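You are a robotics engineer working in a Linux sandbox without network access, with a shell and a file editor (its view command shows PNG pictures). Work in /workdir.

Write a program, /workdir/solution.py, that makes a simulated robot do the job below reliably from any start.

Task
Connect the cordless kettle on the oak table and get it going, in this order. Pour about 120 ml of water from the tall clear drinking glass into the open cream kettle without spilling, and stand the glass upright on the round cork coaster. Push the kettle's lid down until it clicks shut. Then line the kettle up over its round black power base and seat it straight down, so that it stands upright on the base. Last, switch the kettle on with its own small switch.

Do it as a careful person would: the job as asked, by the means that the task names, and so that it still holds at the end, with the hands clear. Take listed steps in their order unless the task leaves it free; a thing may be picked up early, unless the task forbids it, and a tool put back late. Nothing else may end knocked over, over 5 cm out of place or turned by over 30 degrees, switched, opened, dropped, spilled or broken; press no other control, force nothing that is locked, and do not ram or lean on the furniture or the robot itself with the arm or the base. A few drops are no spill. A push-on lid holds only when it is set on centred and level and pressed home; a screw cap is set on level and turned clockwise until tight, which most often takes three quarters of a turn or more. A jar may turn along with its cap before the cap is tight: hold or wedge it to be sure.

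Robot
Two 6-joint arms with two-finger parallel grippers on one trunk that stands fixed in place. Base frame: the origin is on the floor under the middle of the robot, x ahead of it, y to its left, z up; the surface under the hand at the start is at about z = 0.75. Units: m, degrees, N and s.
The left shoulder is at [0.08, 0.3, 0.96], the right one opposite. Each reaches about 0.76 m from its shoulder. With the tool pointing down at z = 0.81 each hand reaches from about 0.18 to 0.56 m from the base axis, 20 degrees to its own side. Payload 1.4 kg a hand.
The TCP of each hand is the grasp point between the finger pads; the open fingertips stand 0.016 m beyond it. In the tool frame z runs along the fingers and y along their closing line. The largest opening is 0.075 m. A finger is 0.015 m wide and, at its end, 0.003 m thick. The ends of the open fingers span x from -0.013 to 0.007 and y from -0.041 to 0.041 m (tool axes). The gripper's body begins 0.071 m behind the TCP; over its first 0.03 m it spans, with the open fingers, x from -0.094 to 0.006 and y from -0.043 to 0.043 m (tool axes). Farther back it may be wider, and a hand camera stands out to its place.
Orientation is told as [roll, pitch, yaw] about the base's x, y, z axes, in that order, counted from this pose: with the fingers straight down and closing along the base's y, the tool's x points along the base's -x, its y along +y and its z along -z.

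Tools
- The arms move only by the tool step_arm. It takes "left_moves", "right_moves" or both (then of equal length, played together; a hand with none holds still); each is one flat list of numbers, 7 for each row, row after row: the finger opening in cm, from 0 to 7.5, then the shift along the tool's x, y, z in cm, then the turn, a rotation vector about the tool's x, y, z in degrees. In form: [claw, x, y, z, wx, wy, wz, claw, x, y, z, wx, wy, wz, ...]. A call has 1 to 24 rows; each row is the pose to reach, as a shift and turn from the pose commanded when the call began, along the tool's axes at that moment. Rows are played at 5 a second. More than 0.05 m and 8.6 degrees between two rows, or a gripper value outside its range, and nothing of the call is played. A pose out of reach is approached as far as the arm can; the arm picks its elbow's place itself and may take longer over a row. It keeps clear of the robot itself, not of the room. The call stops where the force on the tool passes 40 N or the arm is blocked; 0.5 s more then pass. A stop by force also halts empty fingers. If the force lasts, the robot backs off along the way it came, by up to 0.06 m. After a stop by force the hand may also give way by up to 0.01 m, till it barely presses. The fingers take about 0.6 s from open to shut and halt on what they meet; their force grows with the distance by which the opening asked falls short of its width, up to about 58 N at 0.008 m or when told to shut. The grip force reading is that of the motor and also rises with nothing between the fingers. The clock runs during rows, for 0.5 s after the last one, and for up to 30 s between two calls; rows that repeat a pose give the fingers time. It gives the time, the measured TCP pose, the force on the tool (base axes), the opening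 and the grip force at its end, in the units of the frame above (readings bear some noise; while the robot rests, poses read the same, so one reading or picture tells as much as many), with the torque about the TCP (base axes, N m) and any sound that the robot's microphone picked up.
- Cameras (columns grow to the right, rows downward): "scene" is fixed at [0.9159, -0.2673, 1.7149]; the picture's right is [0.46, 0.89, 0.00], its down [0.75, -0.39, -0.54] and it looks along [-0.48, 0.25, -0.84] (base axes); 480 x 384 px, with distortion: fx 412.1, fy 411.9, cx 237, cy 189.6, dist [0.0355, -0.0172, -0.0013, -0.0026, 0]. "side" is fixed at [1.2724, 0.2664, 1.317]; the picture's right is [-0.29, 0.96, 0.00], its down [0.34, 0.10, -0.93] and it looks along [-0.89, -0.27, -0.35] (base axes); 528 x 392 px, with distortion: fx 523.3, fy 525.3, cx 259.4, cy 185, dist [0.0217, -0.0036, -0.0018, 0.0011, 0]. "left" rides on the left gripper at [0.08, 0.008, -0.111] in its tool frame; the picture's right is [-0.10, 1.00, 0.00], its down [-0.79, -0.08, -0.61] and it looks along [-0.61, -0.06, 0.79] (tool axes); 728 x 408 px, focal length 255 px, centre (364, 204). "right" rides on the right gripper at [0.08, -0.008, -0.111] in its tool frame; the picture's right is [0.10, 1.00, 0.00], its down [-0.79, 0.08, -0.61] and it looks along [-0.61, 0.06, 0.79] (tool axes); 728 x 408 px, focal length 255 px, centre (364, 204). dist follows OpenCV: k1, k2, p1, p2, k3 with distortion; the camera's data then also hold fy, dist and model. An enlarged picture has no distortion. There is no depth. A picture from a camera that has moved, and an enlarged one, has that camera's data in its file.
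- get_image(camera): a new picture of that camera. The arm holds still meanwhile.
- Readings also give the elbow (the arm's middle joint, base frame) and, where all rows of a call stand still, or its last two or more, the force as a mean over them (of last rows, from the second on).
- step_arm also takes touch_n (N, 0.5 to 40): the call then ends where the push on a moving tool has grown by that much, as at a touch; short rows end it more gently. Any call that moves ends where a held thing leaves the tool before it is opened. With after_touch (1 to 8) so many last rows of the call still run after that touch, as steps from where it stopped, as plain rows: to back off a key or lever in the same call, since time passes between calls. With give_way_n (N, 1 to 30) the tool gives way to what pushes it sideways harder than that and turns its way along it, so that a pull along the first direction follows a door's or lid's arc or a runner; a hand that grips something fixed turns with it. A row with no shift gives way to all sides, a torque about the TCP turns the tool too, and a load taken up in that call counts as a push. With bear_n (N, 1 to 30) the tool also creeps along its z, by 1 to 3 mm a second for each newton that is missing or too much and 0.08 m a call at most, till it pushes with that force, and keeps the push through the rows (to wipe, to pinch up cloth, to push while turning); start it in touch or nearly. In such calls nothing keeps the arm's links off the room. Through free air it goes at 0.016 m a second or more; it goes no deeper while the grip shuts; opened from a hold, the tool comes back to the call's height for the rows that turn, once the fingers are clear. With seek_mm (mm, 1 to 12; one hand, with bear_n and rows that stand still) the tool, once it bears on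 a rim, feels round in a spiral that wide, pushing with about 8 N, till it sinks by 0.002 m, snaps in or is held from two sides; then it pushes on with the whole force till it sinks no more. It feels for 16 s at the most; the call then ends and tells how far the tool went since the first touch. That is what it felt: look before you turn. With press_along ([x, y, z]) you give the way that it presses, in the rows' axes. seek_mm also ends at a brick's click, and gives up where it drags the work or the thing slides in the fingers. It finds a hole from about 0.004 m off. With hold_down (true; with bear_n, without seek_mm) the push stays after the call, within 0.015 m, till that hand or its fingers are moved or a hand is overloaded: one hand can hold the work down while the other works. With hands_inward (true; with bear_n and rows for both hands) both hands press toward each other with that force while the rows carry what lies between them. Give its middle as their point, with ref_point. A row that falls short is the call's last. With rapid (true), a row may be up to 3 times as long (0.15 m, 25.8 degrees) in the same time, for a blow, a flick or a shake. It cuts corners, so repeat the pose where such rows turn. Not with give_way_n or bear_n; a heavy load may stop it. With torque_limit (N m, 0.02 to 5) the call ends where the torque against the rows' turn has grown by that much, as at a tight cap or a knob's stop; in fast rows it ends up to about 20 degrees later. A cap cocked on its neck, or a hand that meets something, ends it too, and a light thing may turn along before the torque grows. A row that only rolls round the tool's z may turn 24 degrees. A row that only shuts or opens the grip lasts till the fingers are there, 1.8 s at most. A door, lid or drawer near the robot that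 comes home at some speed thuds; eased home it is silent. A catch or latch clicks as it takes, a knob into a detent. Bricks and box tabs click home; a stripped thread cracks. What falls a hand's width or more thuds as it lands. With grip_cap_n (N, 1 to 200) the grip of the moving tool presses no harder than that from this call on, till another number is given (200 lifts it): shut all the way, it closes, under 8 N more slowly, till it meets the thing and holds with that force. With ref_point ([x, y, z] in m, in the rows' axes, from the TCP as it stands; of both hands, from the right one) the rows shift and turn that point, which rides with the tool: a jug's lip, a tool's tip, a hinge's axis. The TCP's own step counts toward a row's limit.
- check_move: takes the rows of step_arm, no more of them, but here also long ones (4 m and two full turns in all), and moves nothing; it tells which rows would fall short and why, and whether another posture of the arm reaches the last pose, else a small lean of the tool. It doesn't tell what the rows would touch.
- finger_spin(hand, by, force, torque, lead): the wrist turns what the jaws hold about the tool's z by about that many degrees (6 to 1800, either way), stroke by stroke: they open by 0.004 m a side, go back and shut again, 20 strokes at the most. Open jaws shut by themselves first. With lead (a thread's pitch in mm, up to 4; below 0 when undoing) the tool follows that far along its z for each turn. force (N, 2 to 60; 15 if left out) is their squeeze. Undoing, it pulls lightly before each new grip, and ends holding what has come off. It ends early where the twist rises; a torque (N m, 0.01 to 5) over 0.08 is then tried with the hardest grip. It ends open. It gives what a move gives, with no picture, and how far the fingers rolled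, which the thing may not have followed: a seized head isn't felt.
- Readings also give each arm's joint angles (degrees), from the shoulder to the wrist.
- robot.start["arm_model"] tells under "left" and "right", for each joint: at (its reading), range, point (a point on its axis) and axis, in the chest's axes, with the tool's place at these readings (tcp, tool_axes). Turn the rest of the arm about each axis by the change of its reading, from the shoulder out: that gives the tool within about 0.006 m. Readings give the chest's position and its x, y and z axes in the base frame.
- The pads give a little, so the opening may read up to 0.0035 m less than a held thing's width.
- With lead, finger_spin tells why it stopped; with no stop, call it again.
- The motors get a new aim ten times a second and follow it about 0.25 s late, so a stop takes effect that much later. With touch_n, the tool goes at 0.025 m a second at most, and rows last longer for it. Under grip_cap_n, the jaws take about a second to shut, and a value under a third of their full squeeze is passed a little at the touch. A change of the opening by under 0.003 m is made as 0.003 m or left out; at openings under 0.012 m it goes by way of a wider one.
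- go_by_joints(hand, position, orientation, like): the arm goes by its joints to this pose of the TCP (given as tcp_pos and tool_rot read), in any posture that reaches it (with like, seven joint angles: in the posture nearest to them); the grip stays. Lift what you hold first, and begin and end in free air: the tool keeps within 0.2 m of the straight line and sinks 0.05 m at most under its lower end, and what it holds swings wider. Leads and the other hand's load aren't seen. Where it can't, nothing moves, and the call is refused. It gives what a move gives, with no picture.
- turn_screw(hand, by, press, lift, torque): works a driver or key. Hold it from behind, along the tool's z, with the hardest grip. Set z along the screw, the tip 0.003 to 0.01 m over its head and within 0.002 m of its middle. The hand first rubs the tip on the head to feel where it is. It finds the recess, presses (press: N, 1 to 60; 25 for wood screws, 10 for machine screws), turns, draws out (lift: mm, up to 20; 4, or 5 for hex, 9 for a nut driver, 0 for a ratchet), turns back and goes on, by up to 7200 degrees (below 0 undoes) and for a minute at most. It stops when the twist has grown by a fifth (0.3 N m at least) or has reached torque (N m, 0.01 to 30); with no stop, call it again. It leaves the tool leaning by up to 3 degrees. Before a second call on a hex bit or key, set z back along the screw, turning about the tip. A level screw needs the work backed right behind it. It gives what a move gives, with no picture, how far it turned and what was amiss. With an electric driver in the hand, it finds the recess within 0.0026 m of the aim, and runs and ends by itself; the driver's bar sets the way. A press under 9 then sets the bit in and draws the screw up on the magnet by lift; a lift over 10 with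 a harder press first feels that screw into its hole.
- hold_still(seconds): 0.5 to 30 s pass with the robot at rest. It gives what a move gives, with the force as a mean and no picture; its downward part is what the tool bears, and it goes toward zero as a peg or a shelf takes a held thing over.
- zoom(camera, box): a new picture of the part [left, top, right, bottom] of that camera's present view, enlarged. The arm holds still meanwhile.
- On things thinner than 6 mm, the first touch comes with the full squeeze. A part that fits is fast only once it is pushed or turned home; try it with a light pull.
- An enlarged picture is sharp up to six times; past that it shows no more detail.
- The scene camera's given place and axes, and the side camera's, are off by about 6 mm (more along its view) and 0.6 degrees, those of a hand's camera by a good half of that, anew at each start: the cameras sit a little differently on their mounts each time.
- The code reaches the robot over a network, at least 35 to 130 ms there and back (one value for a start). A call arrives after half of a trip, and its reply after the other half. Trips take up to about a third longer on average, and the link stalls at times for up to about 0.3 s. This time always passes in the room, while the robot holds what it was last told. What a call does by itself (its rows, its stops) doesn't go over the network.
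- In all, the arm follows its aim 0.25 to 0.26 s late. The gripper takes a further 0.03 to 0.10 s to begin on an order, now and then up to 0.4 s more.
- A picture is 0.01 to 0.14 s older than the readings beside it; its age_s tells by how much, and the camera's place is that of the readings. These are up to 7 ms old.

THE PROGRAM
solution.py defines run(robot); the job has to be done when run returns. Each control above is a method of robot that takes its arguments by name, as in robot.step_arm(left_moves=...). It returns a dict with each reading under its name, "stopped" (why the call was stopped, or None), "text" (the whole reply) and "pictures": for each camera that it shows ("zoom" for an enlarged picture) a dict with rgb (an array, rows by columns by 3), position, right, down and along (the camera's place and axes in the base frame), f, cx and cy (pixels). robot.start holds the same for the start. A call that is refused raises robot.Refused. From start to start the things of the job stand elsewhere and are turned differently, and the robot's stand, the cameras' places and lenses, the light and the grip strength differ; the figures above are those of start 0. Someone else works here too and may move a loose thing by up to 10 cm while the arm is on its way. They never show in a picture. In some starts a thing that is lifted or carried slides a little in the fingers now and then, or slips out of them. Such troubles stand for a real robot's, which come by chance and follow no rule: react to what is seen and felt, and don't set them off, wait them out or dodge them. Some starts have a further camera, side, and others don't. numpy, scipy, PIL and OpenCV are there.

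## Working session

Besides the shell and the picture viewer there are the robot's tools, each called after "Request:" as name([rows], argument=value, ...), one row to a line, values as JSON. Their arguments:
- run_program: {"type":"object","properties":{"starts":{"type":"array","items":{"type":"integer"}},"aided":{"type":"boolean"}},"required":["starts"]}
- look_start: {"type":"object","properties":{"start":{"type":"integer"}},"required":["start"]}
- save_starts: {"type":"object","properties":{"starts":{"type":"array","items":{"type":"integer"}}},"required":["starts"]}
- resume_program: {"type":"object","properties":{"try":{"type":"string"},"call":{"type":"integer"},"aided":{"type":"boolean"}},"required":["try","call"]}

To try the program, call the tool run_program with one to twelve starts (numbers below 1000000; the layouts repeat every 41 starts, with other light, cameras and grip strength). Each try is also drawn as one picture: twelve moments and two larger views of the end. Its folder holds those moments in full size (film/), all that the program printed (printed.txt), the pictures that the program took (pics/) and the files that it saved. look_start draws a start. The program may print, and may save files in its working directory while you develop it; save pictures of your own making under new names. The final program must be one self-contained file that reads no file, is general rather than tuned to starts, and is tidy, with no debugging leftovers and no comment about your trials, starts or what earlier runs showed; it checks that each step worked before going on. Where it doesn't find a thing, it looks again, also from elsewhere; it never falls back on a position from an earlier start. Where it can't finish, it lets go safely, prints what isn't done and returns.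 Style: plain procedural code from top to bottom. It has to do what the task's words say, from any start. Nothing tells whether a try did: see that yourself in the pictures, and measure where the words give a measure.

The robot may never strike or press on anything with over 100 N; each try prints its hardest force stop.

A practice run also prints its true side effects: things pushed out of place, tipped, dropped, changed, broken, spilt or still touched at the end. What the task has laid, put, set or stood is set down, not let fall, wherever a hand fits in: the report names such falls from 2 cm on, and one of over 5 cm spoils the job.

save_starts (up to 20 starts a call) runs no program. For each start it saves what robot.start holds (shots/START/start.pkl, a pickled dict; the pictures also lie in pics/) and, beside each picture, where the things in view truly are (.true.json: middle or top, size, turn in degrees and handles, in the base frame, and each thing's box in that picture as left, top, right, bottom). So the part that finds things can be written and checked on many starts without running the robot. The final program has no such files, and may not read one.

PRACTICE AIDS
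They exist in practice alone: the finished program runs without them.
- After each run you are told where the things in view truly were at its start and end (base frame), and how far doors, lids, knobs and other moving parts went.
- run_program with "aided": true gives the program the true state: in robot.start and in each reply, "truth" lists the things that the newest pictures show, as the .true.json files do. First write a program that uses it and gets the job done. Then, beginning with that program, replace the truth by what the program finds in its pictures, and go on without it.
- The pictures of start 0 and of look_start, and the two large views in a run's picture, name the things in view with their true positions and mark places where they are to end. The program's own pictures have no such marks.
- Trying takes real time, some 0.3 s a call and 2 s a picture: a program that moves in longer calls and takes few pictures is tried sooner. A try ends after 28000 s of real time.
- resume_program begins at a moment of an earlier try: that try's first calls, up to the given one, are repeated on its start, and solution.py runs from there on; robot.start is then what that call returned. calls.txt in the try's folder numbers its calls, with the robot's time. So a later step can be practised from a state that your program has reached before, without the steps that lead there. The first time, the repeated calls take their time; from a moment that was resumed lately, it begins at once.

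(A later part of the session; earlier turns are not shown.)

```bash
cd /workdir/dev; for f in e4.py e7.py e8.py e9.py e10.py e11.py; do echo "#### $f"; cat $f; done; grep -n "def " -A12 xload.py | head -40
```

```text
#### e4.py
def run(robot):
  begin(robot); kfull()
  try:
    for h in SIDE: go_line(h,shifted(S['cmd'][h],[0,0,0.1]))
    h='right'; g=S['truth']['tall glass']['centre']
    G=at(z=0.115)@tool4(0,15); G0=at(g[0],g[1],0.75)@rot(2,np.radians(10))
    go_joint(h,tocmd(h,G0@at(-0.08,0,0.1)@G)); path(h,[G0@at(-0.07)@G]); path(h,[G0@G],step=0.02); claw(h,0)
    T=G0@at(0,0,0.02)@G
    def go(label,Ts,n=0):
        P=[];A=S['cmd'][h]
        for T in Ts:
            OFFS[h]=-sag(h,T,(T@inv(G)@[0,0,0.06,1])[:3],4.7); B=withoff(h,T); P+=line(A,B,0.02,5); A=B
        r=probe(h,label,(P+[A]*n)[:24]); tr('tall glass'); return r
    go('lift',[T])
    for x in (0.06,0.12,0.16):
        T=G0@at(x,0,0.03)@G
        r=go('out %.2f'%x,[T],10)
        if r['stopped']: break
        r=go(' roll',[T@rot(2,np.radians(-a)) for a in (2,4,6,8,10)])
        if r['stopped']: break
        r=go(' back',[T])
        if r['stopped']: break
        r=go(' level',[T@rot(1,np.radians(-12))],10)
        if r['stopped']: break
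        r=go(' roll',[T@rot(1,np.radians(-12))@rot(2,np.radians(-a)) for a in (2,4,6,8,10)])
        if r['stopped']: break
        r=go(' back',[T])
        if r['stopped']: break
    if not r['stopped']: go('home',[G0@at(0,0,0.02)@G]); go('down',[G0@at(0,0,-0.003)@G]); OFFS[h]*=0; path(h,[G0@G],step=0.01)
    claw(h,7.5); go_line(h,S['cmd'][h]@at(0,0,-0.08)); go_line(h,shifted(S['cmd'][h],[-0.05,0,0.2]))
    h='left'; K=kpose()
    def L(a,d=0): return pose((K@lidT(np.radians(a))@[-0.02,0,0.204+d,1])[:3],(K@tool4(180,40))[:3,:3])@at(z=-0.014)
    go_joint(h,tocmd(h,L(82,0.08)),claw=6); settle(h,L(82,0.08))
    for d in (0.05,0.04,0.03,0.02,0.01,0,-0.01):
        path(h,[L(82,d)],step=0.015); print('lid',d,S['truth']['kettle lid']['now'],extra(S['reply']))
    OFFS[h]=np.zeros(6); K2=at(0.5,0.06,0.75)@rot(2,np.radians(150))
    def tip(x,z,down): return at(x,0,z)@tool4(180,down)@at(z=-0.016)
    for name,g in [('abut50',tip(0.068,0.125,50)),('abut40',tip(0.067,0.13,40)),('abut30',tip(0.069,0.115,30)),('abut58',tip(0.070,0.125,58)),('free50',tip(0.085,0.125,50)),('top70',tip(0.076,0.163,70)),('top10',tip(0.064,0.176,12)),('pad60',tip(0.116,0.125,60))]:
        K=kpose(); T=K@g; OFFS[h]=np.zeros(6); print(name,np.degrees(ik(h,T)).round(0))
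        go_joint(h,tocmd(h,at(z=0.04)@T@at(z=-0.1)),claw=4.5); path(h,[T@at(z=-0.06)]); settle(h,T@at(z=-0.06)); path(h,[T],step=0.015); claw(h,0); ks(h,'grip')
        O=OFFS[h].copy()
        def carry(Ks,Ws):
            P=[]
            for A,W in zip(Ks,Ws): OFFS[h]=O-sag(h,A@g,(A@[0.01,0,0.09,1])[:3],W); P+=line(P[-1] if P else S['cmd'][h],withoff(h,A@g),0.03,6)
            return play(h,P)
        r=carry([at(z=z)@K for z in np.linspace(0,0.03,10)],np.minimum(np.linspace(0,12,10),8.5)); ks(h,'lift')
        if not r['stopped']:
            Ks=line(at(z=0.03)@K,at(z=0.03)@K2,0.015,3); r=carry(Ks+[Ks[-1]]*8,[8.5]*24); ks(h,'moved')
            if name in('abut50','side25'): zoom_at('side',[*K2[:2,3],0.9],0.35); call('get_image',camera=h)
        if not r['stopped']:
            r=carry([at(z=z)@K2 for z in (0.02,0.01,0,0,0,0,0,0)],[8.5,8.5,8.5,6,4,2,0,0]); ks(h,'down')
        claw(h,4.5); go_line(h,S['cmd'][h]@at(z=-0.07),step=0.02); ks(h,'off')
        if r['stopped']: resync(h,shifted(S['cmd'][h],[0,0,0.02]))
        if S['truth']['kettle']['tilt']>3: break
        if name=='pad60':
            pass
  finally: finish()
#### e7.py
def run(robot):
  begin(robot); kfull(); R=np.radians
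  try:
    for h in SIDE: go_line(h,shifted(S['cmd'][h],[0,0,0.1]))
    h='left'
    def KK(x,y,yaw): return at(x,y,0.75)@rot(2,R(yaw))
    def stroke(name,g,w,K2,back):
        K=kpose(); T=K@g; OFFS[h]=np.zeros(6); print(name,np.degrees(ik(h,T)).round(0),np.degrees(ik(h,K2@g)).round(0))
        go_joint(h,tocmd(h,at(z=0.05)@T@at(z=-back)),claw=w); path(h,[T@at(z=-back*0.6)]); settle(h,T@at(z=-back*0.6)); call('get_image',camera=h); path(h,[T],step=0.015); ks(h,'in'); claw(h,0); ks(h,'grip'); tr('kettle lid'); call('get_image',camera=h)
        L=line(K,K2,0.015,5)
        for i in range(0,len(L),6): path(h,[A@g for A in L[i:i+6]],angle=8); ks(h,'turn'); print('      want',L[i:i+6][-1][:2,3],np.degrees(np.arctan2(*L[i:i+6][-1][[1,0],0])).round(1),S['reply'][h+'_force'],S['truth']['kettle lid']['now'])
        zoom_at('side',[*K2[:2,3],0.92],0.35)
        claw(h,w); ks(h,'open'); go_line(h,S['cmd'][h]@at(z=-back),step=0.02); ks(h,'off'); go_line(h,shifted(S['cmd'][h],[0,0,0.05])); tr('kettle lid')
    stroke('handle',at(0.123,0,0.11)@tool4(210,35)@at(z=0.002),5,KK(0.48,0.02,75),0.07)
    go_joint(h,tool([0.3,0.25,1.1],-30,30)); go_joint(h,tool([0.33,0.08,1.1],-10,30))
    rim=lambda b,d:rot(2,R(b))@at(0.058,0,0.184)@rot(1,R(-6))@tool4(90,d)
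    stroke('rim',rim(-142,40),4,KK(0.48,0.02,0),0.06)
    stroke('rim',rim(-142,40),4,KK(0.48,0.02,85),0.06)
    go_joint(h,tool([0.3,0.2,1.1],-30,30))
    # pour
    K=kpose(); h='right'; g=S['truth']['tall glass']['centre']; c=S['truth']['coaster']['centre']
    G=at(z=0.10)@tool4(0,24); G0=at(g[0],g[1],0.75)@rot(2,R(-30))
    go_joint(h,tocmd(h,G0@at(-0.08,0,0.1)@G)); call('get_image',camera=h); path(h,[G0@at(-0.07)@G]); settle(h,G0@at(-0.07)@G); call('get_image',camera=h)
    path(h,[G0@G],step=0.02); claw(h,0); show(h,'grip'); tr('tall glass'); call('get_image',camera=h)
    def hold(As,W=4.7,step=0.03,angle=6):
        P=[]
        for A in As: OFFS[h]=-sag(h,A@G,(A@[0,0,0.06,1])[:3],W); P+=line(P[-1] if P else S['cmd'][h],withoff(h,A@G),step,angle)
        r=play(h,P); print('     ',r['time'],r['stopped'],'tool true',np.degrees(np.arccos((true(h)@inv(G))[2,2])).round(1),end=''); tr('tall glass'); return r
    hold([at(z=0.06)@G0]); call('get_image',camera=h)
    al=R([0,30,50,62,75,88]); inset=np.array([-0.1,-0.085,-0.055,-0.022,-0.02,-0.02]); up=np.array([0.02,0.02,0.02,0.008,0,0])
    def P(a):
        a=R(a); return at(*K[:2,3],0.946)@rot(2,R(105))@at(np.interp(a,al,inset),0,0.04+np.interp(a,al,up))@rot(1,a)@at(-0.03,0,-0.176)@rot(2,R(-30))
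    hold(line(at(z=0.06)@G0,P(0),0.02,5)); call('get_image',camera=h)
    for top in (73,77,81,84):
        hold([P(a) for a in range(5,66,5)]); call('get_image',camera=h)
        hold([P(a) for a in np.linspace(66,top,10)]); call('get_image',camera=h); zoom_at('side',[*K[:2,3]+[0,-0.07],0.99],0.25)
        for i in range(2): call('hold_still',seconds=1.5); call('get_image',camera=h)
        tr('tall glass'); zoom_at('side',[*K[:2,3]+[0,-0.07],0.99],0.25)
        hold([P(a) for a in range(70,-1,-5)]); call('get_image',camera=h)
    zoom_at('scene',[*K[:2,3],0.9],0.2)
    C0=at(c[0],c[1],0.756)@rot(2,R(10))
    hold(line(P(0),at(z=0.03)@C0,0.02,5),3.5)
    for z,W in ((0.01,3.5),(0,3.5),(0,1.5),(0,0)): hold([at(z=z)@C0],W,0.005)
    claw(h,7.5); tr('tall glass'); path(h,[C0@at(-0.07)@G,C0@at(-0.1,0,0.15)@G]); tr('tall glass')
    OFFS[h]=np.zeros(6); T=tool([c[0]-0.075,c[1],1.03],0,70)
    go_joint(h,tool([0.3,-0.3,1.05],20,50))
    h='left'; K=kpose(); OFFS[h]=np.zeros(6)
    def L(a,d=0): return pose((K@lidT(np.radians(a))@[-0.02,0,0.204+d,1])[:3],(K@tool4(200,40))[:3,:3])@at(z=-0.014)
    go_joint(h,tocmd(h,L(82,0.06)),claw=6); path(h,[L(82,0.01)]+[L(a) for a in range(80,69,-5)],step=0.015); show(h,'lid'); tr('kettle lid'); path(h,[L(82,0.08)])
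  finally: finish()
#### e8.py
def run(robot):
  begin(robot); kfull(); R=np.radians
  try:
    for h in SIDE: go_line(h,shifted(S['cmd'][h],[0,0,0.1]))
    h='left'
    def KK(x,y,yaw): return at(x,y,0.75)@rot(2,R(yaw))
    def stroke(name,g,w,K2,back):
        K=kpose(); T=K@g; OFFS[h]=np.zeros(6); print(name,np.degrees(ik(h,T)).round(0),np.degrees(ik(h,K2@g)).round(0))
        go_joint(h,tocmd(h,at(z=0.05)@T@at(z=-back)),claw=w); path(h,[T@at(z=-back*0.6)]); settle(h,T@at(z=-back*0.6)); call('get_image',camera=h); path(h,[T],step=0.015); ks(h,'in'); claw(h,0); ks(h,'grip'); tr('kettle lid'); call('get_image',camera=h)
        L=line(K,K2,0.015,5)
        for i in range(0,len(L),6): path(h,[A@g for A in L[i:i+6]],angle=8); ks(h,'turn'); print('      want',L[i:i+6][-1][:2,3],np.degrees(np.arctan2(*L[i:i+6][-1][[1,0],0])).round(1),S['reply'][h+'_force'],S['truth']['kettle lid']['now'])
        zoom_at('side',[*K2[:2,3],0.92],0.35)
        claw(h,w); ks(h,'open'); go_line(h,S['cmd'][h]@at(z=-back),step=0.02); ks(h,'off'); go_line(h,shifted(S['cmd'][h],[0,0,0.05])); tr('kettle lid')
    stroke('handle',at(0.123,0,0.11)@tool4(210,35)@at(z=0.002),5,KK(0.48,0.02,95),0.07)
    go_joint(h,tool([0.3,0.2,1.1],-30,30))
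    # pour
    K=kpose(); h='right'; g=S['truth']['tall glass']['centre']; c=S['truth']['coaster']['centre']
    G=at(z=0.10)@tool4(0,24); G0=at(g[0],g[1],0.75)@rot(2,R(-30))
    go_joint(h,tocmd(h,G0@at(-0.08,0,0.1)@G)); call('get_image',camera=h); path(h,[G0@at(-0.07)@G]); settle(h,G0@at(-0.07)@G); call('get_image',camera=h)
    path(h,[G0@G],step=0.02); claw(h,0); show(h,'grip'); tr('tall glass'); call('get_image',camera=h)
    def hold(As,W=4.7,step=0.03,angle=6):
        P=[]
        for A in As: OFFS[h]=-sag(h,A@G,(A@[0,0,0.06,1])[:3],W); P+=line(P[-1] if P else S['cmd'][h],withoff(h,A@G),step,angle)
        r=play(h,P); print('     ',r['time'],r['stopped'],'tool true',np.degrees(np.arccos((true(h)@inv(G))[2,2])).round(1),end=''); tr('tall glass'); return r
    hold([at(z=0.06)@G0]); call('get_image',camera=h)
    al=R([0,30,50,62,75,88]); inset=np.array([-0.1,-0.085,-0.055,-0.022,-0.02,-0.02]); up=np.array([0.02,0.02,0.02,0.008,0,0])
    def P(a):
        a=R(a); return at(*K[:2,3],0.946)@rot(2,R(105))@at(np.interp(a,al,inset),0,0.04+np.interp(a,al,up))@rot(1,a)@at(-0.03,0,-0.176)@rot(2,R(-30))
    hold(line(at(z=0.06)@G0,P(0),0.02,5)); call('get_image',camera=h)
    for top in (73,77,81,84):
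        hold([P(a) for a in range(5,66,5)]); call('get_image',camera=h)
        hold([P(a) for a in np.linspace(66,top,10)]); call('get_image',camera=h); zoom_at('side',[*K[:2,3]+[0,-0.07],0.99],0.25)
        for i in range(2): call('hold_still',seconds=1.5); call('get_image',camera=h)
        tr('tall glass'); zoom_at('side',[*K[:2,3]+[0,-0.07],0.99],0.25)
        hold([P(a) for a in range(70,-1,-5)]); call('get_image',camera=h)
    zoom_at('scene',[*K[:2,3],0.9],0.2)
    C0=at(c[0],c[1],0.756)@rot(2,R(10))
    hold(line(P(0),at(z=0.03)@C0,0.02,5),3.5)
    for z,W in ((0.01,3.5),(0,3.5),(0,1.5),(0,0)): hold([at(z=z)@C0],W,0.005)
    claw(h,7.5); tr('tall glass'); path(h,[C0@at(-0.07)@G,C0@at(-0.1,0,0.15)@G]); tr('tall glass')
    OFFS[h]=np.zeros(6); T=tool([c[0]-0.075,c[1],1.03],0,70)
    go_joint(h,tool([0.3,-0.3,1.05],20,50))
    h='left'; K=kpose(); OFFS[h]=np.zeros(6)
    def L(a,d=0): return pose((K@lidT(np.radians(a))@[-0.02,0,0.204+d,1])[:3],(K@tool4(200,40))[:3,:3])@at(z=-0.014)
    go_joint(h,tocmd(h,L(82,0.06)),claw=6); path(h,[L(82,0.01)]+[L(a) for a in range(80,69,-5)],step=0.015); show(h,'lid'); tr('kettle lid'); path(h,[L(82,0.08)])
  finally: finish()
#### e9.py
def run(robot):
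  R=np.radians
  robot.start=dict(robot.start); begin(robot)
  robot.start['pictures']={c:call('get_image',camera=c)['pictures'][c] for c in ('scene','side')}; kfull()
  try:
    for h in SIDE: resync(h,shifted(read_pose(robot.start,h),[0,0,0.02]))
    h='right'; g=S['truth']['tall glass']['centre']; G0=at(g[0],g[1],0.756)@rot(2,R(5))
    def look(T,box):
        go_joint(h,tocmd(h,T)); call('get_image',camera=h); call('zoom',camera=h,box=box)
    look(G0@at(-0.075,0,0.2)@tool4(0,62),[254,30,474,250])
    look(G0@at(-0.1,0,0.2)@tool4(0,25),[254,30,474,250])
    look(G0@at(-0.1,0,0.08)@tool4(0,18),[284,20,444,150])
    zoom_at('side',[g[0],g[1],0.79],0.09)
    go_line(h,shifted(S['cmd'][h],[-0.05,0,0.2])); go_joint(h,tool([0.3,-0.3,1.05],20,50))
    h='left'; K=kpose(); b=S['truth']['kettle base']['centre']
    g=at(0.068,0,0.125)@tool4(180,50)@at(z=-0.016); T=K@g
    go_joint(h,tocmd(h,at(z=0.04)@T@at(z=-0.08)),claw=4.5); path(h,[T@at(z=-0.04)]); path(h,[T],step=0.015,); ks(h,'in'); play(h,[S['cmd'][h]],claw=2.8); path(h,[K@at(-0.015)@g],step=0.005); ks(h,'press'); claw(h,0); ks(h,'grip')
    def carry(Ks,Ws,step=0.03,angle=6,**o):
        P=[]
        for A,W in zip(Ks,Ws): OFFS[h]=-sag(h,A@g,(A@[0.01,0,0.09,1])[:3],W); P+=line(P[-1] if P else S['cmd'][h],withoff(h,A@g),step,angle)
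        r=play(h,P,**o); print('      rows',len(P),'F',r[h+'_force'],r[h+'_wrist_torque'],extra(r)); return r
    W=11.3; K=kpose(); U=at(z=0.05)@K; B=at(b[0],b[1],0.767)@rot(2,R(222)); print('base',b)
    carry([at(z=z)@K for z in np.linspace(0,0.05,10)],np.minimum(np.linspace(2,16,10),W)); ks(h,'lift'); g=inv(kfull())@true(h); call('get_image',camera=h)
    L=line(U,at(z=0.025)@B,0.02,7); L=[at(z=0.0)@A for A in L]+[at(z=0.04)@B]
    carry(L,[W]*30,0.05,8.5); ks(h,'over'); call('get_image',camera=h); zoom_at('side',[b[0],b[1],0.8],0.25); zoom_at('scene',[b[0],b[1],0.8],0.25)
    for off in ((0,0),(0.006,0),(0,0.010),(-0.014,0)):
        e=np.zeros(3)
        for i in range(2):
            e[:2]+=np.array(b[:2])+off-kfull()[:2,3]
            carry([at(*e)@at(z=z)@B for z in (0.025,0.02,0.03,0.04)],[W]*4); ks(h,'align')
        carry([at(*e)@at(z=z)@B for z in (0.03,0.02,0.01,0.005,0,0,0,0,0,0)],[W,W,W,W,W,9,7,5,2,0]); ks(h,'landed %s'%(off,)); tr('kettle base')
        call('get_image',camera=h); zoom_at('side',[b[0],b[1],0.8],0.25)
        if off==(-0.014,0): break
        carry([at(*e)@at(z=z)@B for z in np.linspace(0,0.04,10)],np.minimum(np.linspace(2,16,10),W)); ks(h,'lift')
    for d in ((0.02,0),(0,0.01),(0,-0.01),(0,0)): carry([at(*d)@at(*e)@B],[0],0.005); ks(h,'wiggle'); tr('kettle base')
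    claw(h,4.5); ks(h,'open'); go_line(h,S['cmd'][h]@at(z=-0.07),step=0.02); ks(h,'off'); OFFS[h]=np.zeros(6); go_line(h,shifted(S['cmd'][h],[0,0,0.03])); claw(h,0)
    K=kfull(); zoom_at('side',[b[0],b[1],0.8],0.25)
    T=K@rot(2,R(-60))@at(0.1165,0,0.026)@tool4(180,45)@at(z=-0.016); print(np.degrees(ik(h,T)))
    go_joint(h,tocmd(h,at(z=0.12)@T@at(z=-0.03))); path(h,[at(z=0.025)@T]); settle(h,at(z=0.025)@T); call('get_image',camera=h); zoom_at('scene',[b[0],b[1],0.8],0.25)
    for z in (0.01,0,-0.005,-0.01,-0.015,-0.02,-0.03,-0.04):
        path(h,[at(z=z)@T],step=0.005); show(h,'press %s'%z); tr('kettle switch'); ks(h,'')
    path(h,[at(z=0.04)@T]); tr('kettle switch'); call('get_image',camera=h); zoom_at('scene',[b[0],b[1],0.8],0.25); zoom_at('side',[b[0],b[1],0.8],0.25)
    path(h,[at(z=0.15)@T@at(z=-0.04)]); call('hold_still',seconds=20); print(extra(S['reply'])); call('get_image',camera='scene'); tr('kettle switch')
  finally: finish()
#### e10.py
def run(robot):
  R=np.radians
  robot.start=dict(robot.start); begin(robot)
  robot.start['pictures']={c:call('get_image',camera=c)['pictures'][c] for c in ('scene','side')}; kfull()
  try:
    h='left'; S['claw'][h]=0; resync(h,shifted(read_pose(robot.start,h),[0,0,0.01])); b=[0.439,0.367]
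    T=at(0.439,0.371,0.771)@rot(2,R(-137.8))@rot(1,R(3.6))@rot(2,R(-60))@at(0.1165,0,0.026)@tool4(180,45)@at(z=-0.016)
    path(h,[at(z=0.025)@T]); settle(h,at(z=0.025)@T); call('zoom',camera=h,box=[280,20,460,160])
    for z in (0.005,0,-0.002,-0.004,-0.006,-0.008):
        path(h,[at(z=z)@T],step=0.005); print(z,extra(S['reply']),S['reply']['left_force'],end=''); tr('kettle switch')
        if S['truth']['kettle switch']['now']>13: break
    path(h,[at(z=0.025)@T]); print(extra(S['reply'])); tr('kettle switch','kettle'); call('zoom',camera=h,box=[280,20,460,160])
    for i in range(3): call('hold_still',seconds=10); print(extra(S['reply'])); call('get_image',camera='scene'); tr('kettle switch','kettle')
    call('zoom',camera=h,box=[280,20,460,160]); zoom_at('side',[b[0],b[1],0.88],0.3)
  finally: finish()
#### e11.py
def run(robot):
  R=np.radians
  begin(robot); kfull()
  try:
    for h in SIDE: go_line(h,shifted(S['cmd'][h],[0,0,0.1]))
    h='left'; claw(h,0)
    T=kpose()@rot(2,R(-60))@at(0.1165,0,0.026)@tool4(225,50)@at(z=-0.016)
    go_joint(h,tocmd(h,at(z=0.06)@T)); path(h,[at(z=0.025)@T]); settle(h,at(z=0.025)@T)
    for z in (0.005,0,-0.002,-0.004,-0.006,-0.008,-0.01,-0.012,-0.015):
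        path(h,[at(z=z)@T],step=0.005); print(z,extra(S['reply']),S['reply']['left_force'],end=''); tr('kettle switch')
        if S['truth']['kettle switch']['now']>13: break
    path(h,[at(z=0.025)@T]); print(extra(S['reply'])); tr('kettle switch','kettle')
    call('hold_still',seconds=5); print(extra(S['reply'])); call('get_image',camera='scene'); tr('kettle switch','kettle')
  finally: finish()
1:def jac(h,q):
2-    T=frames(h,q)[3]; J=np.zeros((6,6))
3-    for i in range(6):
4-        d=np.zeros(6); d[i]=1e-5; U=frames(h,q+d)[3]; J[:3,i]=(U[:3,3]-T[:3,3])/1e-5; J[3:,i]=turn_of(U[:3,:3]@T[:3,:3].T)/1e-5
5-    return J
6-KP=np.array([80,80,80,10,10,10.])
7:def sag(h,T,com,W):
8-    q=ik(h,T); F=np.array([0,0,-W]); return jac(h,q).T@np.r_[F,np.cross(com-T[:3,3],F)]/KP
9:def resync(h,T):
10-    e=Rotation.from_matrix(T[:3,:3]@TOOL_DOWN).as_euler('xyz',degrees=True)
11-    S['cmd'][h]=T; return call('go_by_joints',hand=h,position=[float(v) for v in T[:3,3]],orientation=[float(v) for v in e])
12:def probe(h,label,poses,**o):
13-    t0=S['reply']['time']; C=poses[-1]; r=play(h,poses,**o); M=read_pose(r,h)
14-    print(label,'rows',len(poses),'dt %.1f'%(r['time']-t0),'dp',((M[:3,3]-C[:3,3])*1000).round(1),'dq',np.degrees(read_joints(r,h)-ik(h,C)).round(1),r[h+'_force'],r['stopped']); return r
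15:def kpts():
16-    t=S['truth']; return np.array([t['kettle']['centre'],t['kettle']['handles'][0],t['kettle lid']['pivot'],t['kettle switch']['pivot']])
17:def kfull():
18-    if 'kloc' not in S: S['kloc']=place(inv(kpose()),kpts())
19-    A,B=S['kloc'],kpts(); R=Rotation.align_vectors(B-B.mean(0),A-A.mean(0))[0].as_matrix(); return pose(B.mean(0)-R@A.mean(0),R)
20:def ks(h,label,r=None):
21-    K=kfull(); T=true(h); G=inv(K)@T; C=S['cmd'][h]; M=read_pose(S['reply'],h)
22-    print('   %-8s K'%label,K[:3,3].round(3),'ypr',Rotation.from_matrix(K[:3,:3]).as_euler('ZYX',degrees=True).round(1),'foot',S['truth']['kettle']['foot_top_z'][0],'tcp in K',(G[:3,3]*1000).round(0),'down %.1f'%np.degrees(np.arcsin(-G[2,2])),
23-      'dp %.0f'%(1000*np.linalg.norm(M[:3,3]-C[:3,3])),'dq',np.degrees(read_joints(S['reply'],h)-ik(h,C)).round(1),'w',S['reply'][h+'_grip_width'],S['reply']['stopped'] or '')
```

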